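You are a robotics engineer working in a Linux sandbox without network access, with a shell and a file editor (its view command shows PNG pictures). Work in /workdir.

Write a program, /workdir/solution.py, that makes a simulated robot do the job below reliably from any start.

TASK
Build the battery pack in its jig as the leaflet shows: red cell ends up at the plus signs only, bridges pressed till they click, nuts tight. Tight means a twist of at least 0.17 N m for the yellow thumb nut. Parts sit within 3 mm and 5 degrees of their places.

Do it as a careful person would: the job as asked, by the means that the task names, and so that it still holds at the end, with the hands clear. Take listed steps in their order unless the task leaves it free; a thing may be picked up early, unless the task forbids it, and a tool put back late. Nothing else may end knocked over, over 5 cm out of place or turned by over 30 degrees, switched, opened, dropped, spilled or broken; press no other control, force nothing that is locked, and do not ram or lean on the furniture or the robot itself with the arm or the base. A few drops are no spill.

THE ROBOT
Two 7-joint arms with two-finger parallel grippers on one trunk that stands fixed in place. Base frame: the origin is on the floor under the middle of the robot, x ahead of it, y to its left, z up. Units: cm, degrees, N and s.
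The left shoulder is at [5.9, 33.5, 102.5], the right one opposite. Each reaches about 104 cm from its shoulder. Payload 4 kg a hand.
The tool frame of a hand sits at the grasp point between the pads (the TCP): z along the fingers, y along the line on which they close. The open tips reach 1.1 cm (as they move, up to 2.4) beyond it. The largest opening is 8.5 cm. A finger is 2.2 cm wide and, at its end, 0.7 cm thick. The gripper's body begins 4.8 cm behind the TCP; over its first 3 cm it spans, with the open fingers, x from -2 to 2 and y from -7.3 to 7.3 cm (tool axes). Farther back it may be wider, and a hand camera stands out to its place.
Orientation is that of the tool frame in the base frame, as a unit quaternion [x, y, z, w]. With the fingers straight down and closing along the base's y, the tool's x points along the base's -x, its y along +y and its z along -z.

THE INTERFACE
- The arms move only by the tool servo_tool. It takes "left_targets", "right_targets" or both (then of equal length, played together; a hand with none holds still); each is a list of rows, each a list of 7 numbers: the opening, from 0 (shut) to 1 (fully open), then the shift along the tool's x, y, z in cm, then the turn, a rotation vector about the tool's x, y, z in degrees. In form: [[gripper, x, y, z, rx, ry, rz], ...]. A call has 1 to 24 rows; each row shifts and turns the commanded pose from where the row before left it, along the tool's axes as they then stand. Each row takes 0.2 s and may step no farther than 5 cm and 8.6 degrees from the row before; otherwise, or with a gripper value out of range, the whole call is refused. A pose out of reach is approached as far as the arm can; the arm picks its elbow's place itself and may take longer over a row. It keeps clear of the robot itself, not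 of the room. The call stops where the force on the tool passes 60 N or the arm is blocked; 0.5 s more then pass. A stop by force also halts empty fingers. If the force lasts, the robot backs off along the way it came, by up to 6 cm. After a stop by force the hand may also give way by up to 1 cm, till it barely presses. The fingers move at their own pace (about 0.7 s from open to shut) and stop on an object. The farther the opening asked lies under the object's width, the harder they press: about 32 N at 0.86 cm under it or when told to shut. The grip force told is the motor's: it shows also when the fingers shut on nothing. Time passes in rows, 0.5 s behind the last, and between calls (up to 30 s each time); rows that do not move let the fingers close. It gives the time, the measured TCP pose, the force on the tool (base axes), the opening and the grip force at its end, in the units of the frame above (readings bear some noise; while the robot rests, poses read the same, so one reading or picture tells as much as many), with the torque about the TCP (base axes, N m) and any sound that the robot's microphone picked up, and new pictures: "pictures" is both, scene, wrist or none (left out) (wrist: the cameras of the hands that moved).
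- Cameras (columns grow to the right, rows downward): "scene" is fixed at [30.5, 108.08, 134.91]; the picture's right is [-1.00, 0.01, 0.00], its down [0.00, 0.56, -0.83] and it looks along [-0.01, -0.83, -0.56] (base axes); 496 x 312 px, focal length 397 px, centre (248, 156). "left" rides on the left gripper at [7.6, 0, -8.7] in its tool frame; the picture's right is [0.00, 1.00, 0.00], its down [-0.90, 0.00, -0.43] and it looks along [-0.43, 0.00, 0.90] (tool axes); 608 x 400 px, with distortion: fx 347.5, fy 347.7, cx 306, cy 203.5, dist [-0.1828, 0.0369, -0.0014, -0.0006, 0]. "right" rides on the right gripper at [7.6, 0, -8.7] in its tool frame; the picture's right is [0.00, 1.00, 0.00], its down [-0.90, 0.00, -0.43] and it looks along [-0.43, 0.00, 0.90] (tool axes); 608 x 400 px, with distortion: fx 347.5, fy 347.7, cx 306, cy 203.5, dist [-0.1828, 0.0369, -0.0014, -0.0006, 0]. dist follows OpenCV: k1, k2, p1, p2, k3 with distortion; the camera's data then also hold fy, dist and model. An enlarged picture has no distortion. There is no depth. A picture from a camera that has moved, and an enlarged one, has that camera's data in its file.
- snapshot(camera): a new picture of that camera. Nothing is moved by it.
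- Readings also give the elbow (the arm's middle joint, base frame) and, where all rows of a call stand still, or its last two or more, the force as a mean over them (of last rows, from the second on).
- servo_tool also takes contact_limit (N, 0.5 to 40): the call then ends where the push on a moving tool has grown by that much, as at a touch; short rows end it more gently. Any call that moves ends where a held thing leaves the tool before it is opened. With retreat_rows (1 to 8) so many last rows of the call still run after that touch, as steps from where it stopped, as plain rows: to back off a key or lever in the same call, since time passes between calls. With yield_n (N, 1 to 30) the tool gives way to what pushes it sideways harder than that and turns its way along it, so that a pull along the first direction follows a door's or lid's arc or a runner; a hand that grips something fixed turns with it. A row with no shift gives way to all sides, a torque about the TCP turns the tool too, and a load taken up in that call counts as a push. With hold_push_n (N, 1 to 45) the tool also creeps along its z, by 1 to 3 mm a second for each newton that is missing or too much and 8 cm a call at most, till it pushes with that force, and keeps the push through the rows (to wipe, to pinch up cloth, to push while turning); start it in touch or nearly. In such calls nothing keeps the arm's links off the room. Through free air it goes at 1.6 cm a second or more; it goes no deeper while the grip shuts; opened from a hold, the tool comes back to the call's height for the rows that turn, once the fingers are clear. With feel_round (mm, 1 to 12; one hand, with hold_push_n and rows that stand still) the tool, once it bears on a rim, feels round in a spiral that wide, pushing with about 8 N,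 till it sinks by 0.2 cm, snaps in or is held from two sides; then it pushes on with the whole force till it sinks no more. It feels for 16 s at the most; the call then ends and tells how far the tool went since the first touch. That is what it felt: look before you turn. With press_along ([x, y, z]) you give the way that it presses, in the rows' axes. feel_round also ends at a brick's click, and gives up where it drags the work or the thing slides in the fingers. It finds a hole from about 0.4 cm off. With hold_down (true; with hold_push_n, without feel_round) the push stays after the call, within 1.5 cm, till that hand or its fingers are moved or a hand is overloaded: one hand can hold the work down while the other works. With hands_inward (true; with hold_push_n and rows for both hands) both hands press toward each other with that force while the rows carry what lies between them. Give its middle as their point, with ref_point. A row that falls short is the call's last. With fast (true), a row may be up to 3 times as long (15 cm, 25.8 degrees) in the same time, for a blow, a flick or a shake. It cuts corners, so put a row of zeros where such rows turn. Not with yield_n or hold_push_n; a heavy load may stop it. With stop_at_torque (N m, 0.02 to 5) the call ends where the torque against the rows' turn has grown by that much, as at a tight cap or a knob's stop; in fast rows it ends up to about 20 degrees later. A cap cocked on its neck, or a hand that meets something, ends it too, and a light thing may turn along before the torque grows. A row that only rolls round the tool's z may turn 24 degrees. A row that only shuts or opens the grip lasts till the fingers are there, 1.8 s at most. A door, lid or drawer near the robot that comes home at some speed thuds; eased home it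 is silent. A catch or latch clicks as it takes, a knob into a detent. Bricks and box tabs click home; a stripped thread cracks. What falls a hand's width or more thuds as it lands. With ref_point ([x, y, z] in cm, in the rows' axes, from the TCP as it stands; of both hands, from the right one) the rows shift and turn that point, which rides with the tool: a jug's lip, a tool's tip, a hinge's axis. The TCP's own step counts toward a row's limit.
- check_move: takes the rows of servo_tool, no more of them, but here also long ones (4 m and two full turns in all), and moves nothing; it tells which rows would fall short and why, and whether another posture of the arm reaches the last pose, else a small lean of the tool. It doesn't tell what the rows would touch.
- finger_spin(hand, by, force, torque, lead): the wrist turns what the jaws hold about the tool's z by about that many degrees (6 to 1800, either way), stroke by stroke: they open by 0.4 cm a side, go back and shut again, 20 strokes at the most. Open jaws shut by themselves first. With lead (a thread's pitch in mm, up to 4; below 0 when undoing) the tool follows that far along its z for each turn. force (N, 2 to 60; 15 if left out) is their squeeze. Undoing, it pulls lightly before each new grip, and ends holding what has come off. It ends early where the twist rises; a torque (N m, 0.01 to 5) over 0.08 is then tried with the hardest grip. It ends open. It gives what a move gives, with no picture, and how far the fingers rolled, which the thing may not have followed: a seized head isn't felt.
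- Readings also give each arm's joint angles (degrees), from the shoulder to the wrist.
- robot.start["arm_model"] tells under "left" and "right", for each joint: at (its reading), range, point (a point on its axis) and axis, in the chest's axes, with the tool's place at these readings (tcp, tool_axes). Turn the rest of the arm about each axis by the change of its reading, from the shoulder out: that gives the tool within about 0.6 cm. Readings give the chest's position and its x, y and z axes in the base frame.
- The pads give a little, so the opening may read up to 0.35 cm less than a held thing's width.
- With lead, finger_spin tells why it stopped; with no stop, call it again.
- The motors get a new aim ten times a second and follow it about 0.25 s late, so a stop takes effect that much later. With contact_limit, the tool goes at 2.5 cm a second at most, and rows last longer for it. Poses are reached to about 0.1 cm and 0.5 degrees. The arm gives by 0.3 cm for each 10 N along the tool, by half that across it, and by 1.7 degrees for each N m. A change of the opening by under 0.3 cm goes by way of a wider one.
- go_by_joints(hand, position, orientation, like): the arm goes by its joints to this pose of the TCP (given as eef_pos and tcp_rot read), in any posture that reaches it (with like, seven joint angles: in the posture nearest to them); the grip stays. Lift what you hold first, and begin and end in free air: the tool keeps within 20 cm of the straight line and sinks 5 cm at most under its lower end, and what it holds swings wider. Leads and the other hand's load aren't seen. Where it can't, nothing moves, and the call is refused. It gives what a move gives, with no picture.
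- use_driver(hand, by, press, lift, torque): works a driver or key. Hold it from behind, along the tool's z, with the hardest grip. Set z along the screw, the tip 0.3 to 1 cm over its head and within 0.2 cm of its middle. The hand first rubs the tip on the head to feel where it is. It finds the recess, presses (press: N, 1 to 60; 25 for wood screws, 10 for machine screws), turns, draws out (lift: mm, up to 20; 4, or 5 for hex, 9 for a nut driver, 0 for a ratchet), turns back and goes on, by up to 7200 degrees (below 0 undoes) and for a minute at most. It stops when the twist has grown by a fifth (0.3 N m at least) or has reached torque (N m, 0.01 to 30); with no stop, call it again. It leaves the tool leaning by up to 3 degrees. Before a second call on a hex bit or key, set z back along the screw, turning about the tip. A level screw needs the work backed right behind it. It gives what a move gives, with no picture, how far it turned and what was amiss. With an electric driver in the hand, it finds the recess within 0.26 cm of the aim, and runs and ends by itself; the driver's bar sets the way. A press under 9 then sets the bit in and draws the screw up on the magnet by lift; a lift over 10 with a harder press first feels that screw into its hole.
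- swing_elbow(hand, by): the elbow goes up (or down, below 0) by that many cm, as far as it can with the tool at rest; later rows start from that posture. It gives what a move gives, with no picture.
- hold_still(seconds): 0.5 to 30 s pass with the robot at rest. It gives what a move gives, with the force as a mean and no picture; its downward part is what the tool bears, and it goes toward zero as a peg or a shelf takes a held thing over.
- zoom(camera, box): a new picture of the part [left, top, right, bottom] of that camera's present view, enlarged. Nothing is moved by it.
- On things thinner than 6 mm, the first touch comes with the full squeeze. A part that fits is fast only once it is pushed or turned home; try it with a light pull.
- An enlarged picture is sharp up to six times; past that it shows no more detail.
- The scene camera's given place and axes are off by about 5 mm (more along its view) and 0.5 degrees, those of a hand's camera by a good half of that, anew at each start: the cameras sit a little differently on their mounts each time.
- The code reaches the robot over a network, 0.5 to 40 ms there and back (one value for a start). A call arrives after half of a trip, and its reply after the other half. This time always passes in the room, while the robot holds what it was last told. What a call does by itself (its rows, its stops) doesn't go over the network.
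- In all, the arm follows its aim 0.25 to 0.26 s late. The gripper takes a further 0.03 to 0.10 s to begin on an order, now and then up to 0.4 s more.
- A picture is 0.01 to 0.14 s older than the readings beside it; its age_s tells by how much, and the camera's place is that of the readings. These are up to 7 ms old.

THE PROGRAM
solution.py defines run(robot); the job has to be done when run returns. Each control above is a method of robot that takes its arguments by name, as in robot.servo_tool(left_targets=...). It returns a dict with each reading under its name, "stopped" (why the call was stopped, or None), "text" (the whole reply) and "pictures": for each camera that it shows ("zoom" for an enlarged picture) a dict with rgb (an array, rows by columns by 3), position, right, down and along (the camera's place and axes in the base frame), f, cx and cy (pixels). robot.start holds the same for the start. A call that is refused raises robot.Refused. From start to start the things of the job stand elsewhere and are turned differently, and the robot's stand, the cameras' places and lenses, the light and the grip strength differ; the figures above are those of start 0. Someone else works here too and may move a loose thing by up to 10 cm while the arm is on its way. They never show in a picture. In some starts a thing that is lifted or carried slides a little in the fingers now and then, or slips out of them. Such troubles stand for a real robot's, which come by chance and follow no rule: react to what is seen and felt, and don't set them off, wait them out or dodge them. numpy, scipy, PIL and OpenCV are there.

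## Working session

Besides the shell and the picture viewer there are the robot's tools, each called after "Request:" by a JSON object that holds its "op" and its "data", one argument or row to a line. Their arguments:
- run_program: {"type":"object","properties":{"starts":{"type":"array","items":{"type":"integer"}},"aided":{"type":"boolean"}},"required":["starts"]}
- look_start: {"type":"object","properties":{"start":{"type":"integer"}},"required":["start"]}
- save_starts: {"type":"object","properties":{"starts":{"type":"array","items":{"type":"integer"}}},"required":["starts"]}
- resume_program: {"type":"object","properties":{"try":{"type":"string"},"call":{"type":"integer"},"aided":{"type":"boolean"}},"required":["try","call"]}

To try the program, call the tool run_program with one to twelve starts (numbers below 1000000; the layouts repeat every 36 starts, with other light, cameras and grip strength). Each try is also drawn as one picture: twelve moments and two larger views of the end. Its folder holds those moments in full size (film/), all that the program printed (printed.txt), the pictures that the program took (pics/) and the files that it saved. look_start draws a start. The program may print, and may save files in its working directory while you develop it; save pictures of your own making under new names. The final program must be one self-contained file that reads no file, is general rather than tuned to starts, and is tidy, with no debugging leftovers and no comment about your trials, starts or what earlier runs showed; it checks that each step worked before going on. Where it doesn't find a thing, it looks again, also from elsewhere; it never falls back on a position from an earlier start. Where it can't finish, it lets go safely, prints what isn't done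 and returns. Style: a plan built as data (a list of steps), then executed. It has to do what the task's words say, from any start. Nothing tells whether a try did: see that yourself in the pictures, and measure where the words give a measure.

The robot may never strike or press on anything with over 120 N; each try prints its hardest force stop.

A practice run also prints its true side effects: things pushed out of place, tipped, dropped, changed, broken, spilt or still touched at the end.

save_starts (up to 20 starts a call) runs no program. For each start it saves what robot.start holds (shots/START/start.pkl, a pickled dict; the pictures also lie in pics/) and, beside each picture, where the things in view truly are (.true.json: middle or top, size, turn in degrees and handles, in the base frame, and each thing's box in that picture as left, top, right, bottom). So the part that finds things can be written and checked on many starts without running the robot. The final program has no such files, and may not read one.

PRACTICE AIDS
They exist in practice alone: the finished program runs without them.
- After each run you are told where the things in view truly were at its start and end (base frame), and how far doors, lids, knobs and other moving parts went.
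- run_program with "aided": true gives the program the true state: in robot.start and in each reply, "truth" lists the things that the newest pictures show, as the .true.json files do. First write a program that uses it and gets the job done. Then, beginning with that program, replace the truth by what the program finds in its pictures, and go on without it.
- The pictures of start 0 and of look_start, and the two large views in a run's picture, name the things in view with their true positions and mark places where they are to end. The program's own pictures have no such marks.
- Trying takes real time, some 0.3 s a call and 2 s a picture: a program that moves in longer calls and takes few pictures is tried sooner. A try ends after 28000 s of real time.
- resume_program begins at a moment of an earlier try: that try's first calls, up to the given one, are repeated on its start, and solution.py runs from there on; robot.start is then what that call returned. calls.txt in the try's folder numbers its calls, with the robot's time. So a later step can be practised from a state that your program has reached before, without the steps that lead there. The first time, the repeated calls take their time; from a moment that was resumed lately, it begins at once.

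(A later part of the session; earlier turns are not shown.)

```bash
cd /workdir && cat src/00_head.py src/10_math.py src/15_parts.py src/20_view.py
```

```text
"""Builds the six-cell battery pack in its jig. Units: cm, degrees, N, s."""

import itertools
import math
from dataclasses import dataclass, replace
from functools import cached_property

import cv2
import numpy as np
from scipy.optimize import least_squares
from scipy.spatial.transform import Rotation

# ---------------------------------------------------------------- poses

UP = np.array([0.0, 0.0, 1.0])
FINGERS_DOWN = np.diag([-1.0, 1.0, -1.0])


class Trouble(Exception):
    """A step did not go as planned; it may be tried again."""


class Dropped(Trouble):
    """A part has fallen near some place."""

    def __init__(self, shape, place, how="slipped out of the fingers"):
        super().__init__(f"the {shape.name} {how}")
        self.shape, self.place = shape, place


class FellShort(Trouble):
    """An arm did not get to where it was sent."""

    def __init__(self, arm, why):
        super().__init__(f"the {arm.side} hand fell short: {why}")
        self.arm = arm


def unit(v):
    v = np.asarray(v, float)
    return v / np.maximum(np.linalg.norm(v, axis=-1, keepdims=True), 1e-9)


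def rot(vector):
    """The matrix of a rotation vector in degrees."""
    return cv2.Rodrigues(np.radians(np.asarray(vector, float)))[0]


def rotvec(matrix):
    return Rotation.from_matrix(matrix).as_rotvec(degrees=True)


def pose(place=(0, 0, 0), turn=np.eye(3)):
    T = np.eye(4)
    T[:3, :3], T[:3, 3] = turn, place
    return T


def flat(x, y, z, yaw=0.0):
    return pose((x, y, z), rot(UP * yaw))


def shifted(T, by):
    return pose(T[:3, 3] + by, T[:3, :3])


def inverse(T):
    return pose(-T[:3, :3].T @ T[:3, 3], T[:3, :3].T)


def apply(T, points):
    return np.asarray(points, float) @ T[:3, :3].T + T[:3, 3]


def turned(T, vector, about):
    """T turned by a rotation vector about a point, both in the base frame."""
    R = rot(vector)
    return pose(about + R @ (T[:3, 3] - about), R @ T[:3, :3])


def heading(v):
    return math.degrees(math.atan2(v[1], v[0]))


def bearing(degrees):
    return np.array([math.cos(math.radians(degrees)), math.sin(math.radians(degrees)), 0.0])


def wrap(angle, period=360.0):
    return (angle + period / 2) % period - period / 2


def angle_between(a, b):
    return math.degrees(math.acos(np.clip(unit(a) @ unit(b), -1, 1)))


def turn_between(A, B):
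    return math.degrees(math.acos(np.clip((np.sum(A[:3, :3] * B[:3, :3]) - 1) / 2, -1, 1)))


def between(A, B, share):
    vector = rotvec(B[:3, :3] @ A[:3, :3].T)
    return pose(A[:3, 3] + (B - A)[:3, 3] * share, rot(vector * share) @ A[:3, :3])


def line(A, B, step, turn=4.0):
    """Poses from A to B, without A, at most a step and a turn apart."""
    count = max(math.ceil(np.linalg.norm((B - A)[:3, 3]) / step), math.ceil(turn_between(A, B) / turn), 1)
    return [between(A, B, (i + 1) / count) for i in range(count)]


def swing(a, b):
    """The shortest rotation vector that takes direction a to direction b."""
    return unit(np.cross(a, b)) * angle_between(a, b)


def gap_xy(a, b):
    return float(np.hypot(a[0] - b[0], a[1] - b[1]))


def upright(T):
    """Whether its z points up or down rather than sideways."""
    return abs(T[2, 2]) > 0.7


def squared(T):
    """T, turned by the least that makes one of its axes stand plumb."""
    axis = T[:3, np.abs(T[2, :3]).argmax()]
    return turned(T, swing(axis * np.sign(axis[2]), UP), T[:3, 3])


def tool_turn(yaw, pitch=0.0):
    """Fingers down, the camera opposite to yaw; a pitch above 0 lifts the camera's side."""
    return rot(UP * yaw) @ FINGERS_DOWN @ rot((0, pitch, 0))

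# ---------------------------------------------------------------- the things, as measured

PITCH = 2.3
POCKETS = PITCH * (np.arange(6) - 2.5)
POSTS = np.array([-7.9, 7.9])
RACK_HOLES = 2.8 * (np.arange(6) - 2.5)
PLUS = np.arange(6) % 2 == 0
SIGN_Y, SIGN_Z = 1.55, 3.65
POST_TIP, SLEEVE_TOP, RACK_FLOOR, MAT_THICKNESS = 10.9, 7.0, 0.4, 0.2


def circle(radius, z, x=0.0, count=24):
    """Points on a level circle, each with its outward direction."""
    out = np.array([bearing(360 * (i + 0.5) / count) for i in range(count)])
    return np.hstack([out * radius + (x, 0, z), out])


def rectangle(length, width, z, step=0.4):
    """Points on a level rectangle, each with its outward direction."""
    def spread(size):
        count = max(round(size / step), 2)
        return (np.arange(count) + 0.5) * size / count - size / 2
    return np.array([(x, s * width / 2, z, 0, s, 0) for s in (-1, 1) for x in spread(length)]
                    + [(s * length / 2, y, z, s, 0, 0) for s in (-1, 1) for y in spread(width)])


def grid(*axes):
    return np.array(list(itertools.product(*map(np.atleast_1d, axes))), float)


@dataclass(eq=False)
class Shape:
    """A kind of thing. Its axes sit in its middle, z up as it stands; a cell's z points to its red end."""
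    name: str
    size: tuple
    colours: tuple
    count: int = 1
    round: bool = False
    body: tuple = None       # the heights between which its outline holds
    marks: tuple = ()        # holes and prints on its end faces
    grip_z: float = 0.0      # how far down the pads come
    side: tuple = None       # the turn that lays it on its side

    def extent(self, turn):
        """Its size along the table's axes when it is turned so."""
        return np.abs(turn[:3, :3]) @ self.size

    def rim(self, z, step=0.4):
        length, width, _ = self.size
        return circle(width / 2, z, count=round(7 / step)) if self.round else rectangle(length, width, z, step)

    @cached_property
    def spins(self):
        """The turns about its z that leave it looking the same."""
        return [flat(0, 0, 0, yaw) for yaw in (range(0, 360, 15) if self.round else (0, 180))]

    @cached_property
    def corners(self):
        """Points whose hull is its outline from any side."""
        length, width, _ = self.size
        body = [circle(width / 2, z)[:, :3] if self.round else grid((-length / 2, length / 2), (-width / 2, width / 2), z)
                for z in self.body]
        return np.vstack([*body, *(mark[::2, :3] for mark in self.marks if not self.body[0] <= mark[0, 2] <= self.body[1])])

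    @cached_property
    def surface(self):
        length, width, height = self.size
        step = 0.45 if length < 9 else 0.7
        top = grid(np.arange(step - length / 2, length / 2 - step / 2, step), (-width / 5, width / 5), height / 2)
        levels = np.linspace(-height / 2, height / 2, math.ceil(height / step) + 1)
        return np.vstack([top, *(self.rim(z, step)[:, :3] for z in levels)])


def holes(radius, z, places):
    return tuple(circle(radius, z, x) for x in places)


CELL = Shape("cell", (1.78, 1.78, 6.5), ("purple", "red"), 6, True, (-3.21, 3.15),
             (circle(0.37, 3.25), circle(0.69, -3.25)), 1.2, (0, 90, 0))
SPACER = Shape("spacer", (18.0, 4.0, 1.0), ("pale",), 1, False, (-0.5, 0.5),
               holes(0.96, 0.5, POCKETS) + holes(0.34, 0.5, POSTS), -0.25)
BRIDGE = Shape("bridge", (4.25, 1.94, 1.5), ("orange",), 3, False, (-0.34, 0.63),
               (rectangle(3.0, 0.56, 0.75, 0.3), *holes(0.5, -0.75, (-1.15, 1.15))), -0.1, (90, 0, 0))
HOOD = Shape("hood", (17.94, 3.97, 1.8), ("teal",), 1, False, (-0.87, 0.9), holes(0.31, 0.9, POSTS), -0.45)
NUT = Shape("nut", (2.21, 2.21, 1.4), ("yellow",), 2, True, (-0.34, 0.7), (circle(0.3, 0.7), circle(0.3, -0.7), circle(0.6, -0.7)),
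            -0.35, (0, 90, 0))
RACK = Shape("rack", (17.4, 4.0, 2.0), ("pale",), 1, False, (-1.0, 1.0), holes(1.02, 1.0, RACK_HOLES))
BASE = Shape("base", (18.0, 4.0, SIGN_Z), ("dark",))
JIG = Shape("jig", (21.0, 6.6, 2.2), ("wood",))

# ---------------------------------------------------------------- pictures

PIXEL_MIDDLE = 0.5
MAT_RGB = np.array([0.80, 1.0, 0.88])
# hue from, hue to, least saturation, most saturation, least and most brightness against the mat's
COLOURS = {
    "mat": [(105, 170, 0.11, 0.36, 0.35, 2.0)],
    "wood": [(22, 44, 0.25, 0.56, 0.6, 9.0)],
    "purple": [(235, 300, 0.25, 1.0, 0.15, 9.0)],
    "red": [(325, 370, 0.28, 1.0, 0.25, 9.0)],
    "orange": [(10, 27, 0.52, 1.0, 0.3, 9.0), (10, 32, 0.62, 1.0, 0.3, 9.0), (10, 24, 0.4, 1.0, 1.5, 9.0)],
    "yellow": [(35, 58, 0.55, 1.0, 0.3, 9.0), (41, 58, 0.35, 1.0, 1.5, 9.0)],
    "teal": [(170, 200, 0.33, 1.0, 0.2, 9.0), (174, 205, 0.15, 1.0, 0.9, 9.0)],
    "pale": [(0, 360, 0.0, 0.15, 1.0, 9.0)],
    "dark": [(0, 360, 0.0, 0.6, 0.0, 0.68)],
}


class View:
    """A picture with its camera, whose place is corrected by the mount's known error."""

    def __init__(self, picture, error=np.zeros(6), mat=None):
        self.rgb = picture["rgb"]
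        self.size = self.rgb.shape[1], self.rgb.shape[0]
        u, _, vt = np.linalg.svd(np.array([picture["right"], picture["down"], picture["along"]], float).T)
        self.given = pose(picture["position"], u @ vt)
        self.focal = np.array([picture["f"], picture.get("fy", picture["f"])], float)
        self.centre = np.array([picture["cx"], picture["cy"]], float) - PIXEL_MIDDLE
        self.dist = np.array(picture.get("dist", np.zeros(5)), float)
        self.correct(error)
        self.hidden = np.zeros(self.rgb.shape[:2], bool)
        smooth = cv2.GaussianBlur(self.rgb.astype(np.float32) / 255, (0, 0), 0.7)
        self.mat = self.mat_colour(smooth, mat)
        self.even = smooth * (MAT_RGB / self.mat).astype(np.float32)
        self.hsv = cv2.cvtColor(self.even, cv2.COLOR_RGB2HSV)
        self.masks = {}

    @staticmethod
    def mat_colour(smooth, usual):
        """The green mat's colour in this picture: the measure of its brightness and colour cast."""
        pixels = smooth[::4, ::4]
        hue, saturation, value = cv2.split(cv2.cvtColor(np.ascontiguousarray(pixels), cv2.COLOR_RGB2HSV))
        green = (hue > 65) & (hue < 162) & (saturation > 0.1) & (saturation < 0.36) & (value > 0.18)
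        if green.mean() > 0.05:
            return np.median(pixels[green], axis=0)
        return np.array([0.34, 0.4, 0.33]) if usual is None else usual

    def correct(self, error):
        self.camera = self.given @ pose(error[:3], rot(error[3:]))
        self.eye = self.camera[:3, 3]

    def mask(self, colours):
        if colours not in self.masks:
            hue, saturation, value = cv2.split(self.hsv)
            found = np.zeros(hue.shape, bool)
            for first, last, grey, full, dim, bright in sum((COLOURS[name] for name in colours), []):
                found |= (((hue - first) % 360 <= last - first) & (saturation >= grey) & (saturation <= full)
                          & (value >= dim) & (value <= bright))
            self.masks[colours] = found
        return self.masks[colours]

    def test(self, points, colours):
        """For each point: whether it is in sight, and whether one of the colours shows there."""
        pixels = self.project(points)
        index = np.clip(np.rint(pixels), 0, np.array(self.size) - 1).astype(int)
        seen = self.shows(pixels)
        return seen, seen & self.mask(colours)[index[..., 1], index[..., 0]]

    def project(self, points):
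        """Pixels of points; those behind the camera or far to its side land outside the picture."""
        local = (np.asarray(points, float) - self.eye) @ self.camera[:3, :3]
        depth = np.maximum(local[..., 2], np.maximum(np.hypot(local[..., 0], local[..., 1]) / 2.0, 1e-3))
        x, y = local[..., 0] / depth, local[..., 1] / depth
        k1, k2, p1, p2, k3 = self.dist
        r2 = x * x + y * y
        bulge = 1 + r2 * (k1 + r2 * (k2 + r2 * k3))
        bent = np.stack([x * bulge + 2 * p1 * x * y + p2 * (r2 + 2 * x * x),
                         y * bulge + p1 * (r2 + 2 * y * y) + 2 * p2 * x * y], -1)
        return bent * self.focal + self.centre

    def ground(self, pixels, z):
        """Where the rays of pixels meet the level z."""
        lens = np.array([[self.focal[0], 0, self.centre[0]], [0, self.focal[1], self.centre[1]], [0, 0, 1]])
        level = cv2.undistortPointsIter(np.array(pixels, float).reshape(-1, 1, 2), lens, self.dist, None, None,
                                        (cv2.TERM_CRITERIA_COUNT, 15, 0)).reshape(-1, 2)
        rays = np.column_stack([level, np.ones(len(level))]) @ self.camera[:3, :3].T
        return self.eye + rays * ((z - self.eye[2]) / np.minimum(rays[:, 2], -0.02))[:, None]

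    def sample(self, image, pixels):
        grid = np.asarray(pixels, np.float32)
        rows = grid.reshape(-1, grid.shape[-2], 2)
        found = cv2.remap(image, rows, None, cv2.INTER_LINEAR, borderMode=cv2.BORDER_REPLICATE)
        return found.reshape(grid.shape[:-1] + image.shape[2:])

    def shows(self, pixels, border=2):
        pixels = np.asarray(pixels)
        inside = ((pixels >= border) & (pixels <= np.array(self.size) - 1 - border)).all(-1)
        index = np.clip(np.rint(pixels), 0, np.array(self.size) - 1).astype(int)
        return inside & ~self.hidden[index[..., 1], index[..., 0]]

    def cover(self, points, margin=0):
        """The part of the picture that the hull of the points covers."""
        covered = np.zeros(self.hidden.shape, np.uint8)
        ahead = points[(points - self.eye) @ self.camera[:3, 2] > 0.5]
        if len(ahead) > 2:
            hull = cv2.convexHull(np.rint(self.project(ahead)).astype(np.int32))
            cv2.fillConvexPoly(covered, hull, 1)
            cv2.polylines(covered, [hull], True, 1, 2 * margin + 1)
        return covered > 0

    def scale(self, point):
        """Pixels to a centimetre at that point."""
        return self.focal[0] / np.linalg.norm(point - self.eye)
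```

```bash
cd /workdir && cat src/30_arm.py src/32_hand.py src/40_fit.py
```

```text
# ---------------------------------------------------------------- the arms

MAX_GAP = 8.5
ROW_CM, ROW_DEG, ROLL_DEG, MAX_ROWS = 4.5, 8.3, 23.0, 24
CARRYING_PACE = 0.6
FOLDED_REACH, LEAST_SHOULDER_ANGLE = 29.0, 11.0
PARK_JOINTS = [-46, 16, 0, 80, 0, 84, 0]
CAMERA_AT = np.array([7.6, 0.0, -8.7])
CAMERA_LOOKS = unit([-0.43, 0.0, 0.90])


class Arm:
    """One arm: what it can reach, and its moves as rows for the servo."""

    def __init__(self, robot, side):
        self.robot, self.side = robot, side
        self.readings = dict(robot.start)
        model = robot.start["arm_model"][side]
        chest = pose(robot.start["chest position"], np.array(robot.start["chest axes"]).T)
        joints = apply(chest, model["point"])
        self.shoulder = np.array([*joints[0, :2], joints[1, 2]])
        self.upper = np.linalg.norm(joints[3] - joints[1])
        self.fore = np.linalg.norm(joints[5] - joints[3])
        self.hand = np.linalg.norm(apply(chest, model["tcp"]) - joints[5])
        self.span = self.upper + self.fore - 0.6
        self.bend_limit = model["range"][5][1] - 4.0
        self.roll_sign = np.sign(np.dot(model["axis"][6], model["tool_axes"][2]))
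        self.aim = self.tool
        self.opening = min(self.gap, MAX_GAP)
        self.camera_error = np.zeros(6)
        self.base = self.mat_colour = None
        self.load = None
        self.outward = np.sign(self.shoulder[1])
        self.park = pose((35, 64 * self.outward, 108), tool_turn(226 * self.outward))

    def read(self, name):
        return self.readings[f"{self.side}_{name}"]

    @property
    def tool(self):
        return pose(self.read("eef_pos"), Rotation.from_quat(self.read("tcp_rot")).as_matrix())

    @property
    def gap(self):
        return self.read("finger_gap")

    @property
    def force(self):
        return np.array(self.read("ft_force"))

    def wrist(self, T):
        return T[:3, 3] - self.hand * T[:3, 2]

    def elbow(self, T):
        """The elbow's highest place for this pose of the tool."""
        line = self.wrist(T) - self.shoulder
        length = np.clip(np.linalg.norm(line), 12.0, self.upper + self.fore - 1e-3)
        along = (self.upper ** 2 - self.fore ** 2 + length ** 2) / (2 * length)
        line = unit(line)
        return self.shoulder + along * line + math.sqrt(self.upper ** 2 - along ** 2) * unit(UP - line[2] * line)

    def roll(self, T):
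        """The last joint's angle about the tool's z: 0 with the camera away from the elbow."""
        forearm = T[:3, :3].T @ (self.wrist(T) - self.elbow(T))
        return -heading(forearm)

    def overreach(self, T):
        """How far the wrist is too far out from the shoulder, and how far too near to it or over it."""
        x, y, z = self.wrist(T) - self.shoulder
        elbow = self.upper * bearing(90 - LEAST_SHOULDER_ANGLE)
        farthest, folded, overhead = np.sqrt(np.maximum(
            [self.span ** 2 - z ** 2, FOLDED_REACH ** 2 - z ** 2, self.fore ** 2 - (z - elbow[1]) ** 2], 0))
        return math.hypot(x, y) - farthest, max(folded, elbow[0] + overhead) - math.hypot(x, y)

    def reaches(self, T, spare=0.0, roll_limit=152.0):
        wrist = self.wrist(T)
        if np.linalg.norm(wrist - self.shoulder) > self.span - spare + 1e-6 or self.overreach(T)[1] > 0.5 - 2 * min(spare, 0):
            return False
        bend = angle_between(wrist - self.elbow(T), T[:3, 2])
        return 8.0 < bend < self.bend_limit and abs(self.roll(T)) < roll_limit

    def way_to(self, T, start=None):
        """A rough measure of the way between two poses: 1 for half a metre, or for a third of a turn."""
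        start = self.aim if start is None else start
        return gap_xy(T[:3, 3], start[:3, 3]) / 50 + abs(self.roll(T) - self.roll(start)) / 120

    def within_reach(self, T):
        """T, moved level toward the shoulder or away from it as far as the arm asks for."""
        far, near = np.maximum(self.overreach(T), 0)
        return shifted(T, (near - far) * unit((self.wrist(T) - self.shoulder) * (1, 1, 0)))

    def split(self, T):
        """A pose as wrist place, lean and yaw, the yaw counted from the last joint's end stop."""
        lean = swing(-UP, T[:3, 2])
        yaw = heading((rot(-lean) @ T[:3, :3] @ FINGERS_DOWN)[:, 0])
        wrist = self.wrist(T)
        stop = heading(wrist - self.shoulder)
        if T is self.aim:
            expected = 180.0 - self.roll_sign * self.read("joint angles")[6]
        else:
            expected = 180.0 - self.roll(T)
        return np.array([*wrist, *lean, stop + expected + wrap(yaw - stop - expected)])

    def join(self, state):
        R = rot(state[3:6]) @ tool_turn(state[6])
        return pose(state[:3] + self.hand * R[:, 2], R)

    def route(self, corners):
        """Poses a row apart through the corners; the wrist goes straight and never winds up."""
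        states, pace = [self.split(T) for T in corners], CARRYING_PACE if self.load else 1.0
        legs = []
        for a, b in zip(states, states[1:]):
            way = max(np.linalg.norm(self.join(b)[:3, 3] - self.join(a)[:3, 3]) / ROW_CM,
                      np.linalg.norm((b - a)[:3]) / (1.5 * ROW_CM))
            legs.append((a, b, way / pace, np.linalg.norm((b - a)[3:]) / ROW_DEG))
        poses = []
        for a, b, way, turn in legs:
            rows = max(way, turn)
            if rows < 0.01:
                continue
            ease = min(0.5 / rows, 0.5) if way > 0.4 else 0.0
            shares = np.linspace(ease / 2, 1 - ease / 2, math.ceil(rows) + 1)
            poses += [self.within_reach(self.join(a + s * (b - a))) for s in shares if 0 < s < 1] + [self.join(b)]
        return poses

    def rows(self, poses, gap):
        rows, last = [], self.aim
        for T in poses:
            step = inverse(last) @ T
            turn = rotvec(step[:3, :3])
            rolls = np.abs(step[:3, 3]).max() < 1e-6 and np.abs(turn[:2]).max() < 1e-6
            count = max(1, math.ceil(np.linalg.norm(step[:3, 3]) / (ROW_CM + 0.4)),
                        math.ceil(np.linalg.norm(turn) / (ROLL_DEG if rolls else ROW_DEG + 0.25)))
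            for i in range(count):
                shift = rot(-turn * i / count) @ step[:3, 3] / count
                rows.append([round(float(v), 5) + 0.0 for v in (gap / MAX_GAP, *shift, *(turn / count))])
            last = T
        return rows

    def note(self, reply):
        self.readings.update(reply)
        return reply

    def follow(self, poses, gap=None, **options):
        """Go through the poses. Gives the last reply, with all that was heard in its text."""
        self.opening = self.opening if gap is None else gap
        rows, texts = self.rows(poses, self.opening), []
        for first in range(0, len(rows), MAX_ROWS):
            reply = self.note(self.robot.servo_tool(
                **{f"{self.side}_targets": rows[first:first + MAX_ROWS]}, **options))
            texts.append(reply["text"])
            if reply["stopped"]:
                break
        reply["text"] = "\n".join(texts)
        if "is now the measured one" in reply["text"] or "out of reach" in reply["text"]:
            self.aim = self.tool
        elif reply["stopped"] or "hold_push_n" in options:
            nearest = min(poses, key=lambda T: np.linalg.norm(T[:3] - self.tool[:3]))
            self.aim = self.tool if "stop_at_torque" in options else pose(self.tool[:3, 3], nearest[:3, :3])
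        else:
            self.aim = between(poses[-1], self.tool, 0.7)
        if self.load and self.opening == 0 and ("left the tool" in reply["text"] or self.gap < 0.8):
            shape, self.load = self.load.shape, None
            raise Dropped(shape, self.tool[:3, 3])
        return reply

    def go(self, *corners, gap=None):
        reply = self.follow(self.route([self.aim, *corners]) or corners[-1:], gap)
        miss = np.linalg.norm((self.tool - corners[-1])[:3, 3])
        if reply["stopped"] or miss > 2 or turn_between(self.tool, corners[-1]) > 5:
            raise FellShort(self, reply["stopped"] or "out of reach")

    def slide(self, T, step=1.5, **options):
        return self.follow(line(self.aim, T, step), **options)

    def unwind(self):
        """Go to the parking place by the joints, which puts the whole arm into its usual posture."""
        self.note(self.robot.go_by_joints(hand=self.side, position=self.park[:3, 3].tolist(), like=PARK_JOINTS,
                                          orientation=Rotation.from_matrix(self.park[:3, :3]).as_quat().tolist()))
        self.aim = self.tool

    def grip(self, gap):
        return self.follow([self.aim], gap)

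    def hold(self, T):
        """Note that the load is at this pose; the pads keep it in their middle."""
        self.load.pose = inverse(self.tool) @ T
        self.load.pose[1, 3] = 0.0

    def viewpoint(self, target, yaw, distance, pitch=0.0):
        """The tool's pose from which the hand's camera has the target in its middle."""
        R = tool_turn(yaw, pitch)
        return pose(target - R @ (CAMERA_AT + distance * CAMERA_LOOKS), R)

# ---------------------------------------------------------------- the room that a hand takes

PAD_HALF, FOREARM_RADIUS, FAR = 1.1, 5.5, 3.0
# from and to along the tool's x, y and z: palm, body, sensor box, camera, wrist module, wrist
HAND_BODY = [(-2, 2, -3, 3, -9, -4.8), (-3.8, 3.8, -4, 4, -17, -9.3), (-5.3, -3.3, -1.9, 1.9, -12.4, -8.3),
             (3.8, 10.2, -1.7, 1.7, -12, -8.2), (3.8, 8.3, -4.6, 4.6, -17.5, -14.3), (-4.4, 4.4, -4.4, 4.4, -36, -17)]


def tip_reach(gap):
    """How far the finger tips stand beyond the TCP at this opening."""
    return math.sqrt(5.715 ** 2 - (gap / 2 - 0.55) ** 2) - 3.29


def finger_blocks(gap):
    h, tip = gap / 2, tip_reach(gap)
    links = [(PAD_HALF, h, h + 0.75, tip - 3.8, tip), (PAD_HALF, h, h + 1.35, tip - 3.8, tip - 0.8),
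             (1.8, h - 0.1, h + 3.3, tip - 5.5, tip - 3.8),
             (2.0, 0.8, max(h + 3.2, h / 4 + 5.2), tip - 7.5, tip - 5.5), (2.0, 0.0, h / 4 + 6.3, -9.5, tip - 7.5)]
    return np.array([(-x, x, *sorted((s * near, s * far)), back, front)
                     for x, near, far, back, front in links for s in (1, -1)]).reshape(-1, 3, 2)


def block_distances(T, blocks, points, level):
    """How far each block, given in the axes of T, is from the nearest point, and how far from the table."""
    middles, halves = blocks.mean(2), (blocks[..., 1] - blocks[..., 0]) / 2
    local = apply(inverse(T), points)
    local = local[((local > blocks[..., 0].min(0) - FAR) & (local < blocks[..., 1].max(0) + FAR)).all(1)]
    beyond = np.abs(local[:, None] - middles) - halves
    distances = np.linalg.norm(beyond.clip(0), axis=2) + beyond.max(2, initial=-math.inf).clip(None, 0)
    return distances.min(0, initial=FAR), apply(T, middles)[:, 2] - halves @ np.abs(T[2, :3]) - level


class Room:
    """The free room on the bench, for a hand and what it holds."""

    def __init__(self, bench, but=None):
        self.points, self.level = bench.obstacles(but), bench.level
        self.tall = self.points[self.points[:, 2] > self.level + POST_TIP + 1]

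    def round_hand(self, T, gap):
        return block_distances(T, np.vstack([finger_blocks(gap), np.reshape(HAND_BODY, (-1, 3, 2))]),
                               self.points, self.level)

    def round_part(self, shape, T, table=True):
        block = np.array(shape.size)[None, :, None] * (-0.5, 0.5)
        return float(np.min(block_distances(T, block, self.points, self.level)[:1 + table]))

    def round_forearm(self, arm, T):
        wrist = arm.wrist(T)
        line, points = arm.elbow(T) - wrist, self.tall - wrist
        along = np.clip(points @ line / (line @ line), 0, 1)
        return np.linalg.norm(points - along[:, None] * line, axis=1).min(initial=math.inf) - FOREARM_RADIUS

    def on_the_way(self, arm, T, gap):
        """The least room round the hand, the forearm and the load at this pose."""
        least = min(np.min(self.round_hand(T, gap)), self.round_forearm(arm, T))
        return min(least, self.round_part(arm.load.shape, T @ arm.load.pose)) if arm.load else least

# ---------------------------------------------------------------- measuring a thing by its edges

PROFILE_STEP = 0.5


def visible_edges(shape, eye):
    """Points on the edges that show from an eye in the shape's own axes, and each edge's direction."""
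    found = []
    for z, face_shows in zip(shape.body, (eye[2] < shape.body[0], eye[2] > shape.body[1])):
        rim = shape.rim(z, 0.25 if shape.size[0] < 9 else 0.5)
        side_shows = ((eye - rim[:, :3]) * rim[:, 3:]).sum(1) > 0
        found.append(rim[face_shows ^ side_shows if shape is CELL else face_shows | side_shows])
    found += [mark for mark in shape.marks if (eye[2] - mark[0, 2]) * mark[0, 2] > 0]
    found = np.vstack(found)
    points, directions = found[:, :3], np.cross(UP, found[:, 3:])
    radius, away = shape.size[0] / 2, np.hypot(*eye[:2])
    if shape.round and away > 2 * radius:
        heights = np.arange(shape.body[0] + 0.3, shape.body[1] - 0.2, 0.35)
        flanks = [radius * bearing(heading(eye) + s * math.degrees(math.acos(radius / away))) + UP * z
                  for s in (-1, 1) for z in heights]
        points, directions = np.vstack([points, flanks]), np.vstack([directions, [UP] * len(flanks)])
    return points, directions


def edge_profiles(view, pixels, normals, reach):
    """How strongly the colour changes along each normal: for choosing an edge, and for placing it."""
    steps = np.arange(-reach - 1, reach + 2) * PROFILE_STEP
    colours = view.sample(view.even, pixels[:, None] + steps[:, None] * normals[:, None])
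    logs = np.log(colours + 0.08)
    change = logs[:, 2:] - logs[:, :-2]
    strength = np.linalg.norm(change - 0.6 * change.mean(-1, keepdims=True), axis=-1)
    return strength / (strength + 0.06), np.linalg.norm(colours[:, 2:] - colours[:, :-2], axis=-1)


def best_on_grid(strength, slopes, spread):
    """The move within the spread that lays the most edges onto changes of colour."""
    pixels_moved = np.percentile(np.abs(slopes), 90, axis=0) * spread
    counts = np.clip(np.rint(pixels_moved / 1.2), 0, 9).astype(int)
    moves = grid(*(np.arange(-n, n + 1) * s / max(n, 1) for n, s in zip(counts, spread)))
    slack = 1 + 2 * round(np.max(pixels_moved / np.maximum(counts, 1)) * 0.5 / PROFILE_STEP - 0.5)
    strength = cv2.dilate(strength, np.ones((1, max(slack, 1)), np.uint8))
    last = strength.shape[1] - 1
    index = np.clip(np.rint(moves @ slopes.T / PROFILE_STEP) + last // 2, 0, last).astype(int)
    scores = strength[np.arange(len(slopes)), index].mean(1) - 0.01 * ((moves / spread) ** 2).sum(1)
    return moves[scores.argmax()]


def edge_offsets(strength, sharpness, doubt):
    """Pixels from each point to its edge, and how much that edge counts."""
    steps = (np.arange(strength.shape[1]) - strength.shape[1] // 2) * PROFILE_STEP
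    peaks = (sharpness[:, 1:-1] >= sharpness[:, :-2]) & (sharpness[:, 1:-1] > sharpness[:, 2:])
    merit = peaks * strength[:, 1:-1] ** 2 * np.exp(-0.5 * (steps[1:-1] / doubt) ** 2)
    rows, at = np.arange(len(merit)), merit.argmax(1) + 1
    before, peak, after = (sharpness[rows, at + i] for i in (-1, 0, 1))
    between = np.clip(0.5 * (after - before) / np.maximum(2 * peak - before - after, 1e-6), -0.5, 0.5)
    return steps[at] + between * PROFILE_STEP, (merit.max(1) > 0) * np.clip(strength[rows, at] * 3 - 0.6, 0, 1)


def edges_in(view, shape, T, nudged, floor):
    """The pixels and normals of the edges that show at a pose, and how far they move toward each nudged pose."""
    points, directions = visible_edges(shape, apply(inverse(T), view.eye))
    shown = view.shows(view.project(apply(T, points))) & (apply(T, points)[:, 2] > floor)
    points, directions = points[shown], directions[shown]
    pixels = view.project(apply(T, points))
    normals = unit(view.project(apply(T, points + 0.01 * directions)) - pixels)[:, ::-1] * (1, -1)
    return pixels, normals, np.array([((view.project(apply(N, points)) - pixels) * normals).sum(1) for N in nudged]).T


def fit_edges(views, shape, guess, spread, frame=None, floor=-math.inf):
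    """The pose near a guess that fits the pictures, and the share of its edges that are found there.

    The spread tells how far it may shift and turn along each axis of the frame. Nothing shows below the floor.
    """
    frame = pose(guess[:3, 3]) if frame is None else frame
    free = np.flatnonzero(spread)
    spread = np.array(spread, float)[free]

    def moved(x):
        full = np.zeros(6)
        full[free] = x
        return frame @ pose(full[:3], rot(full[3:])) @ inverse(frame) @ guess

    def profiles(reach):
        found = [edge_profiles(view, *edges[:2], reach) for view, edges in zip(views, shown) if len(edges[0])]
        return [np.vstack(kind) for kind in zip(*found)]

    x = np.zeros(len(free))
    for doubt in (None if len(free) < 5 else 4.0, 3.0, 2.0, 1.5, 1.2):
        shown = [edges_in(view, shape, moved(x), [moved(x + step) for step in 0.01 * np.eye(len(x))], floor)
                 for view in views]
        slopes = np.vstack([edges[2] for edges in shown]) / 0.01
        if len(slopes) < 12:
            return guess, 0.0
        if doubt is None:
            reach = math.ceil(min((np.abs(slopes) @ spread).max(), 80) / PROFILE_STEP)
            x = best_on_grid(profiles(reach)[0], slopes, spread)
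            continue
        offsets, trust = edge_offsets(*profiles(round(5 * doubt)), doubt)
        step, prior = np.zeros(len(x)), np.diag(4 / spread ** 2)
        for _ in range(4):
            weights = trust / (1 + ((offsets - slopes @ step) / (0.45 * doubt)) ** 2)
            step = np.linalg.solve(slopes.T * weights @ slopes + prior, slopes.T * weights @ offsets - prior @ x)
        x = x + step
    near = max(1.2, 0.06 * views[0].scale(guess[:3, 3]))
    return moved(x), float(np.mean(trust * (np.abs(offsets - slopes @ step) < near)))
```

```bash
cd /workdir && cat src/41_spot.py src/42_base.py src/43_stray.py src/50_bench.py
```

```text
# ---------------------------------------------------------------- spotting things by their colours

TABLE = ("mat", "wood")
END_OVER_END = rot((180, 0, 0))


@dataclass
class Probe:
    """Points round a thing, counted from the table under it, that show some colours or lack them."""
    points: np.ndarray
    colours: tuple
    share: float = 1.0
    shown: bool = True


@dataclass
class Rest:
    """A way in which a thing can stand or lie on the table, and what is then seen of it."""
    shape: Shape
    turn: np.ndarray
    height: float
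    step: float
    yaws: np.ndarray
    probes: list


def border(length, width, z, step):
    return rectangle(length, width, z, step)[:, :3]


def ring(radius, z, count=10):
    return circle(radius, z, count=count)[:, :3]


def bar_rest(shape, *more):
    length, width, z = shape.size
    return Rest(shape, np.eye(3), z / 2, 0.5, np.arange(0, 180, 3.0), [
        Probe(grid((-8, -3, 3, 8), (-1.5, 1.5), z), shape.colours, 0.8),
        Probe(border(length - 1, width - 1, z, 1.2), shape.colours),
        Probe(border(length + 1.4, width + 1.4, z, 1.2), shape.colours, shown=False),
        Probe(border(length + 3, width + 3, z / 2, 2.0), TABLE, 0.45), *more])


RESTS = [
    Rest(CELL, np.eye(3), 3.25, 0.25, np.zeros(1), [
        Probe(ring(0.63, 6.5), ("red",), 0.8), Probe(ring(1.5, 6.3), ("red",), shown=False),
        Probe(grid(0, 0, (1, 2, 3, 4, 5)), TABLE, 0.8, False)]),
    Rest(CELL, END_OVER_END, 3.25, 0.15, np.zeros(1), [
        Probe(ring(0.82, 6.8, 14), ("purple",), 0.85), Probe(ring(0.4, 6.8), ("purple", "red"), shown=False),
        Probe(grid(0, 0, (3, 4, 5)), TABLE, 0.8, False)]),
    Rest(BRIDGE, np.eye(3), 0.75, 0.3, np.arange(0, 180, 10.0), [
        Probe(border(3.6, 1.3, 1.4, 0.8), ("orange",)), Probe(border(5.4, 3.1, 1.1, 0.8), ("orange",), shown=False),
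        Probe(border(6.6, 4.4, 0.5, 1.2), TABLE, 0.45)]),
    Rest(NUT, np.eye(3), 0.7, 0.25, np.zeros(1), [
        Probe(ring(0.75, 1.4), ("yellow",)), Probe(ring(1.7, 1.1, 14), ("yellow",), shown=False),
        Probe(ring(2.3, 0.5, 14), TABLE, 0.45)]),
    bar_rest(SPACER, Probe(grid(POCKETS, (-0.3, 0.3), 0.7), ("pale",), 0.6, False)),
    bar_rest(HOOD),
    bar_rest(RACK),
]
BASE_REST = Rest(BASE, np.eye(3), 0.0, 0.7, np.arange(0, 180, 4.0), [
    Probe(grid((-8, 0, 8), (-1.5, 1.5), 2), ("mat", "teal", "pale"), 0.7, False),
    Probe(border(26, 12, 0, 3.0), ("mat",), 0.6), Probe(border(16.6, 2.4, SIGN_Z, 1.0), ("dark", "red"), 0.5),
    Probe(border(19.6, 5.6, 1.0, 1.2), ("mat",), shown=False), Probe(border(22.6, 8.2, 0.3, 1.2), ("mat",), 0.9)])


def board(across, up):
    """Points on the leaflet's slanting board; the middle of its lower edge is the origin."""
    return grid(across, up, 0) @ rot((63, 0, 0)).T


LEAFLET_REST = Rest(None, np.eye(3), 0.0, 1.5, np.arange(0, 360, 4.0), [
    Probe(board((-19, -7, 7, 19), (1.5, 9)), ("pale",), 0.75),
    Probe(grid(np.arange(-20, 21, 4), (-1.5, -3), 0), TABLE, 0.85),
    Probe(board(np.arange(-20, 21, 2), 1.0), ("pale",)),
    Probe(board((-20, 20), np.arange(1, 29, 2)), ("pale",)),
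    Probe(board((-22.5, 22.5), np.arange(0, 12, 1.5)), ("pale",), shown=False),
    Probe(board(np.arange(-18, 19, 4), np.arange(3, 29, 4)), TABLE, shown=False)])


def agreement(views, probe, clouds):
    """How well the views bear out the probe at each of its placings, from 0 to 1."""
    seen, hits = np.sum([view.test(clouds, probe.colours) for view in views], axis=(0, -1))
    share = (hits if probe.shown else seen - hits) / np.maximum(seen, 0.6 * len(probe.points))
    return np.minimum(share / probe.share, 1) * (0.95 + 0.05 * share)


def spot(views, rest, places, least=0.5, yaws=None):
    """The scores and poses, best first and well apart, of the places at which the views show this rest."""
    yaws = rest.yaws if yaws is None else yaws
    turns = np.array([rot(UP * yaw).T for yaw in yaws])
    at, turn = np.divmod(np.arange(len(places) * len(turns)), len(turns))
    scores = np.ones(len(at))
    for probe in rest.probes:
        scores *= agreement(views, probe, places[at, None] + (probe.points @ turns)[turn])
        at, turn, scores = (a[scores >= least] for a in (at, turn, scores))
    found = []
    while len(scores):
        best = scores.argmax()
        away, off = np.linalg.norm(places[at] - places[at[best]], axis=1), wrap(yaws[turn] - yaws[turn[best]])
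        alike = (away < 1.5) & (np.abs(off) < 25) & (scores > 0.96 * scores[best])
        found.append((scores[best], flat(*places[at[alike]].mean(0), yaws[turn[best]] + off[alike].mean())))
        at, turn, scores = (a[away > max(1.5, 0.6 * np.abs(rest.probes[0].points[:, 0]).max())]
                            for a in (at, turn, scores))
    return found


def likely_places(view, rest, level, middle, radius):
    """Places on the table over which the view shows the rest's first colour."""
    first = rest.probes[0]
    width = 1 + 2 * round(0.6 * view.focal[0] / max(view.eye[2] - level, 10))
    mask = cv2.morphologyEx(np.uint8(view.mask(first.colours) & ~view.hidden), cv2.MORPH_OPEN, np.ones((2, 2)))
    pixels = np.argwhere(cv2.dilate(mask, np.ones((width, width)))[::2, ::2])[:, ::-1] * 2
    if not len(pixels):
        return np.zeros((0, 3))
    places = view.ground(pixels, level + first.points[:, 2].mean())[:, :2]
    places = places[np.linalg.norm(places - middle[:2], axis=1) < radius]
    places = np.unique(np.rint(places / rest.step) @ (1, 1j)) * rest.step
    return np.column_stack([places.real, places.imag, np.full(len(places), level)])

# ---------------------------------------------------------------- finding the base, and the cameras' mounts

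SIGNS = np.array([(x, y, SIGN_Z) for x in POCKETS for y in (-SIGN_Y, SIGN_Y)])
SIGN_IS_PLUS = np.repeat(PLUS, 2)
# how far an arm's idea of the base's place and turn may be off, and its camera's place and turn
ARM_DOUBTS = np.array([0.1, 0.1, 0.05, 0.06] + [0.25] * 6)


def sign_inks(view):
    """How much each pixel looks like a white minus and like a red plus."""
    red, green, blue = cv2.split(view.even)
    return np.minimum(np.minimum(red, green), blue), red - np.maximum(green, blue)


def match_signs(view, guess):
    """The base's pose near a guess, either way round, by its row of signs; None if they aren't there."""
    blur = 0.12 * view.scale(guess[:3, 3])
    white, red = (cv2.GaussianBlur(ink, (0, 0), blur) for ink in sign_inks(view))
    between = SIGNS[:-2] + (PITCH / 2, 0, 0)
    steps = np.arange(-2.0, 2.01, 0.16)
    shifts = np.array([(x, y, 0) for x in steps for y in steps])[:, None]
    best = 0.0, None
    for yaw in np.add.outer((0, 180), np.arange(-9, 9.1, 1.5)).ravel():
        T = guess @ flat(0, 0, 0, yaw)
        signs, ground = view.project(apply(T, SIGNS) + shifts), view.project(apply(T, between) + shifts)
        reds = view.sample(red, signs[:, SIGN_IS_PLUS]) - view.sample(red, ground).mean(1, keepdims=True)
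        whites = view.sample(white, signs[:, ~SIGN_IS_PLUS]) - view.sample(white, ground).mean(1, keepdims=True)
        score = np.clip(reds, -0.2, 0.3).mean(1) * np.clip(whites, -0.2, 0.4).mean(1).clip(0)
        if score.max() > best[0]:
            best = score.max(), shifted(T, shifts[score.argmax(), 0])
    return best[1] if best[0] > 0.015 else None


def sign_middles(view, base):
    """The numbers of the signs that show whole, and the pixels of their middles."""
    inks = sign_inks(view)
    patch = np.stack(np.meshgrid(np.linspace(-0.65, 0.65, 53), np.linspace(-0.45, 0.45, 37), [0.0]), -1)[:, :, 0]
    numbers, pixels = [], []
    for number, (middle, plus) in enumerate(zip(SIGNS, SIGN_IS_PLUS)):
        for _ in range(3):
            grid = view.project(apply(base, middle + patch))
            ink = view.sample(inks[int(plus)], grid)
            low, peak = np.percentile(ink, (20, 99))
            weight = np.clip((ink - low) / max(peak - low, 0.05) - 0.4, 0, 0.3)
            middle = middle + (weight[..., None] * patch).sum((0, 1)) / max(weight.sum(), 1e-6)
        area = weight.mean() / 0.3 * 1.3 * 0.9
        rim = max(weight[:, 0].mean(), weight[:, -1].mean(), weight[0].mean(), weight[-1].mean())
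        if view.shows(grid).all() and peak - low > 0.15 and 0.09 < area < 0.38 and rim < 0.04:
            numbers.append(number)
            pixels.append(view.project(apply(base, middle)))
    return numbers, np.array(pixels)


def adjust(base, sightings):
    """For each hand's sightings of the signs: the base's pose in that arm's terms, and its camera's error."""
    def unpack(x):
        return [(shifted(base, x[:3] + own[:3]) @ flat(0, 0, 0, x[3] + own[3]), own[4:])
                for own in x[4:].reshape(-1, len(ARM_DOUBTS))]

    def misses(x):
        found = [x[4:] / np.tile(ARM_DOUBTS, len(sightings))]
        for (T, error), hand in zip(unpack(x), sightings):
            for view, numbers, pixels in hand:
                view.correct(error)
                found.append((view.project(apply(T, SIGNS[numbers])) - pixels).ravel() / view.scale(T[:3, 3]) / 0.02)
        return np.concatenate(found)

    x = np.zeros(4 + len(ARM_DOUBTS) * len(sightings))
    for loss in ("soft_l1", "cauchy"):
        x = least_squares(misses, x, loss=loss).x
    return unpack(x)

# ---------------------------------------------------------------- measuring a thing that lies anyhow

COMPASS = np.array([bearing(angle)[:2] for angle in range(0, 360, 15)])
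ANY_TURN = Rotation.random(1500, 0).as_matrix()


class Patch:
    """A patch of a thing's colours in a picture: how far it reaches each way, and how sure that is."""

    def __init__(self, view, pixels):
        self.view, self.middle = view, pixels.mean(0)
        reach = pixels @ COMPASS.T
        beyond = pixels[reach.argmax(0)] + 4 * COMPASS
        self.reach = reach.max(0) + 0.5
        self.cut = ~view.shows(beyond)
        self.bare = view.sample(np.float32(view.mask(TABLE)), beyond) > 0.5

    def misses(self, points):
        """The centimetres by which the outline of the points lies outside the patch; less where it may be covered."""
        out = (self.view.project(points) @ COMPASS.T).max(-2) - self.reach
        return out * np.where(out < 0, 1.0, np.where(self.cut, 0.0, 0.3 + 0.7 * self.bare)) / self.view.scale(
            points.reshape(-1, 3)[0])


def patches(view, shape, level):
    """The patches that are big enough to be a good part of such a thing."""
    mask = cv2.morphologyEx(np.uint8(view.mask(shape.colours) & ~view.hidden), cv2.MORPH_OPEN, np.ones((3, 3)))
    count, labels = cv2.connectedComponents(cv2.dilate(mask, np.ones((3, 3))))
    for label in range(1, count):
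        own = (labels == label) & (mask > 0)
        patch = Patch(view, np.argwhere(own)[:, ::-1])
        area = own.sum() / view.scale(view.ground(patch.middle, level + 1)[0]) ** 2
        if 0.2 < area / (max(shape.size) * sorted(shape.size)[1]) < 4 and (own & view.mask(shape.colours[:1])).any():
            yield patch


def crossing(views, pixels):
    """The point nearest to the rays of these pixels."""
    rays = [unit(view.ground(pixel, 0.0)[0] - view.eye) for view, pixel in zip(views, pixels)]
    across = [np.eye(3) - np.outer(ray, ray) for ray in rays]
    return np.linalg.solve(sum(across), sum(A @ view.eye for A, view in zip(across, views)))


def fit_anyhow(shape, seen):
    """The pose that fits a thing's patches in several pictures, first by outline, then by edges, and its merit."""
    def misses(points):
        return np.concatenate([patch.misses(points) for patch in seen], -1)

    def moved(x):
        return pose(middle + x[:3], rot(x[3:] * 100 / max(shape.size)) @ start)

    def merit(T, edges):
        red = [patch.view.test(apply(T, ring(0.6, 3.0)), ("red",))[1].mean() for patch in seen if shape is CELL]
        outline = np.minimum(np.abs(misses(apply(T, shape.corners))), 0.3).mean()
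        return edges - outline + (0.3 * (np.mean(red) - 1) if red else 0.03 * T[2, 2])

    views, guesses = [patch.view for patch in seen], []
    middle = crossing(views, [patch.middle for patch in seen])
    rough = np.abs(misses(shape.corners @ ANY_TURN.transpose(0, 2, 1) + middle)).mean(1)
    over = pose(UP * sum(shape.body), END_OVER_END)
    for start in ANY_TURN[rough.argsort()[:12]]:
        T = moved(least_squares(lambda x: np.append(misses(apply(moved(x), shape.corners)), 0.01 * x), np.zeros(6),
                                loss="soft_l1", f_scale=0.06, max_nfev=30).x)
        for guess in (T, T @ over, squared(T), squared(T @ over)):
            if all(np.abs((old @ spin - guess)[:3]).max() > 0.15 for old in guesses for spin in shape.spins):
                guesses.append(guess)
    fits = [fit_edges(views, shape, guess, (0.5, 0.5, 0.5, 20, 20, 20)) for guess in guesses]
    T, edges = max(fits, key=lambda fit: merit(*fit))
    T = T @ over if shape is SPACER and T[2, 2] < 0 else T
    return T @ flat(0, 0, 0, shape.round * heading(-T[2, :3])), merit(T, edges)

# ---------------------------------------------------------------- what is where on the bench

WORK_RADIUS = 52.0
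MAP_SIZE = 130, 180
MAP = grid(np.arange(MAP_SIZE[0]), np.arange(MAP_SIZE[1]) - 90, 0)
LEAFLET_SURFACE = np.vstack([board(np.linspace(-21, 21, 29), np.linspace(0, 29.7, 21)),
                             *(grid(np.linspace(-21, 21, 15), 13.5 + 5.9 * s, 26.5 * (1 - s))
                               for s in np.linspace(0, 1, 10))])
POST_SURFACE = np.vstack([circle(0.5 if z < SLEEVE_TOP else 0.3, z, x, 8)[:, :3]
                          for x in POSTS for z in np.arange(POST_TIP, SIGN_Z, -0.4)])


@dataclass(eq=False)
class Part:
    """A thing and its pose; sharpness is the pixels to a centimetre at which that was measured."""
    shape: Shape
    pose: np.ndarray
    sharpness: float = 0.0

    @property
    def place(self):
        return self.pose[:3, 3]

    def surface(self):
        return apply(self.pose, self.shape.surface)

    def update(self, seen):
        self.pose = min((seen.pose @ spin for spin in self.shape.spins), key=lambda T: turn_between(T, self.pose))
        self.sharpness = seen.sharpness

    def in_view(self, view):
        return view.shows(view.project(self.surface())).mean()

    def overlaps(self, other):
        inner = apply(inverse(self.pose), other.place + 0.6 * (other.surface() - other.place))
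        return (np.abs(inner) < np.array(self.shape.size) / 2).all(1).any()

    def stands_on(self, point, margin=0.0):
        """Whether the point lies over or under this upright thing."""
        return (np.abs(apply(inverse(self.pose), point)[:2]) < np.array(self.shape.size[:2]) / 2 + margin).all()


class Bench:
    """The base, the leaflet, the loose parts and the fitted ones, as last seen."""

    def __init__(self, base):
        self.base = base
        self.leaflet = None
        self.loose, self.fitted = [], []
        self.mat_seen = np.zeros(len(MAP), bool)

    @property
    def level(self):
        return self.base[2, 3]

    def all_of(self, shape):
        return [part for part in self.loose if part.shape is shape]

    def lacks(self, shape):
        return shape.count - sum(part.shape is shape for part in self.loose + self.fitted)

    def askew(self, part):
        """Whether it lies in some other way than standing on the table or in the rack."""
        return abs(part.pose[2, 2]) < 0.995 or part.place[2] - part.shape.size[2] / 2 > self.level + RACK_FLOOR + 0.3

    def on_mat(self, points):
        index = np.rint(points[:, :2] - MAP[0, :2]).astype(int)
        return self.mat_seen.reshape(MAP_SIZE)[tuple(index.clip(0, np.array(MAP_SIZE) - 1).T)].all()

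    def jig(self):
        return Part(JIG, self.base @ pose(UP * JIG.size[2] / 2))

    def obstacles(self, but=None):
        """Points on everything that a hand must keep off."""
        parts = [self.jig(), Part(BASE, self.base @ pose(UP * SIGN_Z / 2)), *self.loose, *self.fitted]
        points = [apply(self.base, POST_SURFACE), *(part.surface() for part in parts if part is not but)]
        return np.vstack(points if self.leaflet is None else [*points, apply(self.leaflet, LEAFLET_SURFACE)])

    def find_leaflet(self, views):
        if self.leaflet is None:
            steps = np.arange(-36, 37, LEAFLET_REST.step)
            found = spot(views, LEAFLET_REST, self.base[:3, 3] + grid(steps, steps, 0), 0.25)
            self.leaflet = found[0][1] if found else None
        if self.leaflet is not None:
            steps = np.arange(-3, 3.1, 0.4)
            found = spot(views, LEAFLET_REST, self.leaflet[:3, 3] + grid(steps, steps, 0), 0.25,
                         heading(self.leaflet[:3, 0]) + np.arange(-5, 5.1, 1.0))
            self.leaflet = found[0][1] if found else self.leaflet

    def measure(self, view, shape, guess, slack):
        """The part near a guess, fitted to its edges, and the share of them that is found."""
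        round_it = apply(flat(*guess[:2, 3], self.level, heading(guess[:3, 0])), border(*np.add(shape.size[:2], 1), 0, 0.5))
        wood, mat = (view.test(round_it, (colour,))[1].sum() for colour in ("wood", "mat"))
        racked = shape is CELL and upright(guess) and any(rack.stands_on(guess[:3, 3]) for rack in self.all_of(RACK))
        foot = self.level + (RACK_FLOOR if racked else -MAT_THICKNESS * (wood > 4 * mat + 3))
        level = squared(guess)
        drop = level[2, 3] - shape.extent(level)[2] / 2 - foot
        if abs(drop) < 0.45 and turn_between(level, guess) < 5:
            guess = shifted(level, -UP * drop)
        floor = self.level + RACK.size[2] + 0.3 if racked else -math.inf
        turn = 0.0 if shape.round and abs(guess[2, 2]) > 0.995 else math.degrees(2 * slack / max(shape.size))
        T, edges = fit_edges([view], shape, guess, (slack, slack, 0, 0, 0, turn), floor=floor)
        return Part(shape, T, view.scale(T[:3, 3]) * edges * Part(shape, T).in_view(view)), edges

    def sightings(self, view, shapes):
        """The loose parts of these shapes in a picture; no two of them claim the same pixels."""
        def mistaken(new):
            own = view.cover(new.surface()) & view.mask(new.shape.colours)
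            return (own & fitted).sum() > 0.3 * own.sum()

        fitted = np.any([view.hidden, *(view.cover(part.surface(), 1) for part in self.fitted if part.shape in shapes)], 0)
        candidates = [(1.0, *self.measure(view, part.shape, part.pose, max(0.4, 3 / part.sharpness)))
                      for part in self.loose if part.shape in shapes and part.in_view(view) > 0.4]
        for rest in (rest for rest in RESTS if rest.shape in shapes):
            places = likely_places(view, rest, self.level, self.base[:3, 3], WORK_RADIUS)
            for score, spotted in spot([view], rest, places)[:3 * rest.shape.count]:
                part, edges = self.measure(view, rest.shape, spotted @ pose(UP * rest.height, rest.turn), 0.6)
                if (edges > 0.65 and part.in_view(view) > 0.93 and not self.jig().stands_on(part.place)
                        and not mistaken(part)):
                    candidates.append((0.8 + 0.2 * score, part, edges))
        found, claimed = [], np.zeros_like(view.hidden)
        for _, part, edges in sorted(candidates, key=lambda c: -c[0] * c[2]):
            covered = view.cover(part.surface()) & ~view.hidden
            if edges > 0.52 and claimed[covered].mean() < 0.6 and (
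                    edges > 0.7 or view.mask(part.shape.colours)[covered].mean() > 0.25):
                found.append(part)
                claimed |= covered
        return found

    def vanished(self, view, part):
        """Whether the picture shows the bare table where the part should be."""
        inner = part.place + 0.7 * (part.surface() - part.place)
        (seen, bare), (_, own) = view.test(inner, TABLE), view.test(inner, part.shape.colours)
        return view.scale(part.place) > 6 and seen.mean() > 0.6 and (bare.sum() - 3 * own.sum()) > 0.65 * seen.sum()

    def hide_leaflet(self, view):
        if self.leaflet is not None:
            view.hidden |= view.cover(apply(self.leaflet, LEAFLET_SURFACE))

    def unexplained(self, view, shape):
        """The patches of a shape's colours that no known thing accounts for."""
        self.hide_leaflet(view)
        for part in self.loose + self.fitted:
            if part.shape.colours == shape.colours:
                view.hidden |= view.cover(part.surface(), 2)
        return list(patches(view, shape, self.level))

    def observe(self, view):
        """Bring the loose parts up to date with a picture. Gives those that it shows."""
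        self.hide_leaflet(view)
        self.mat_seen |= view.test(MAP + UP * self.level, ("mat",))[1]
        shown = []
        for alike in ((RACK, SPACER), (HOOD,), (CELL,), (BRIDGE,), (NUT,)):
            wanted = [shape for shape in alike if sum(part.shape is shape for part in self.fitted) < shape.count]
            for new in self.sightings(view, wanted):
                rivals = [part for part in self.loose if part.shape in alike and part not in shown
                          and new.overlaps(part)]
                known = next((part for part in rivals if part.shape is new.shape), None)
                if known is None:
                    self.loose.append(new)
                elif new.sharpness > 0.8 * known.sharpness or gap_xy(known.place, new.place) > 6 / new.sharpness:
                    known.update(new)
                self.loose = [part for part in self.loose if part is known or part not in rivals]
                shown.append(known or new)
        self.loose = [part for part in self.loose if part in shown or not self.vanished(view, part)]
        return shown
```

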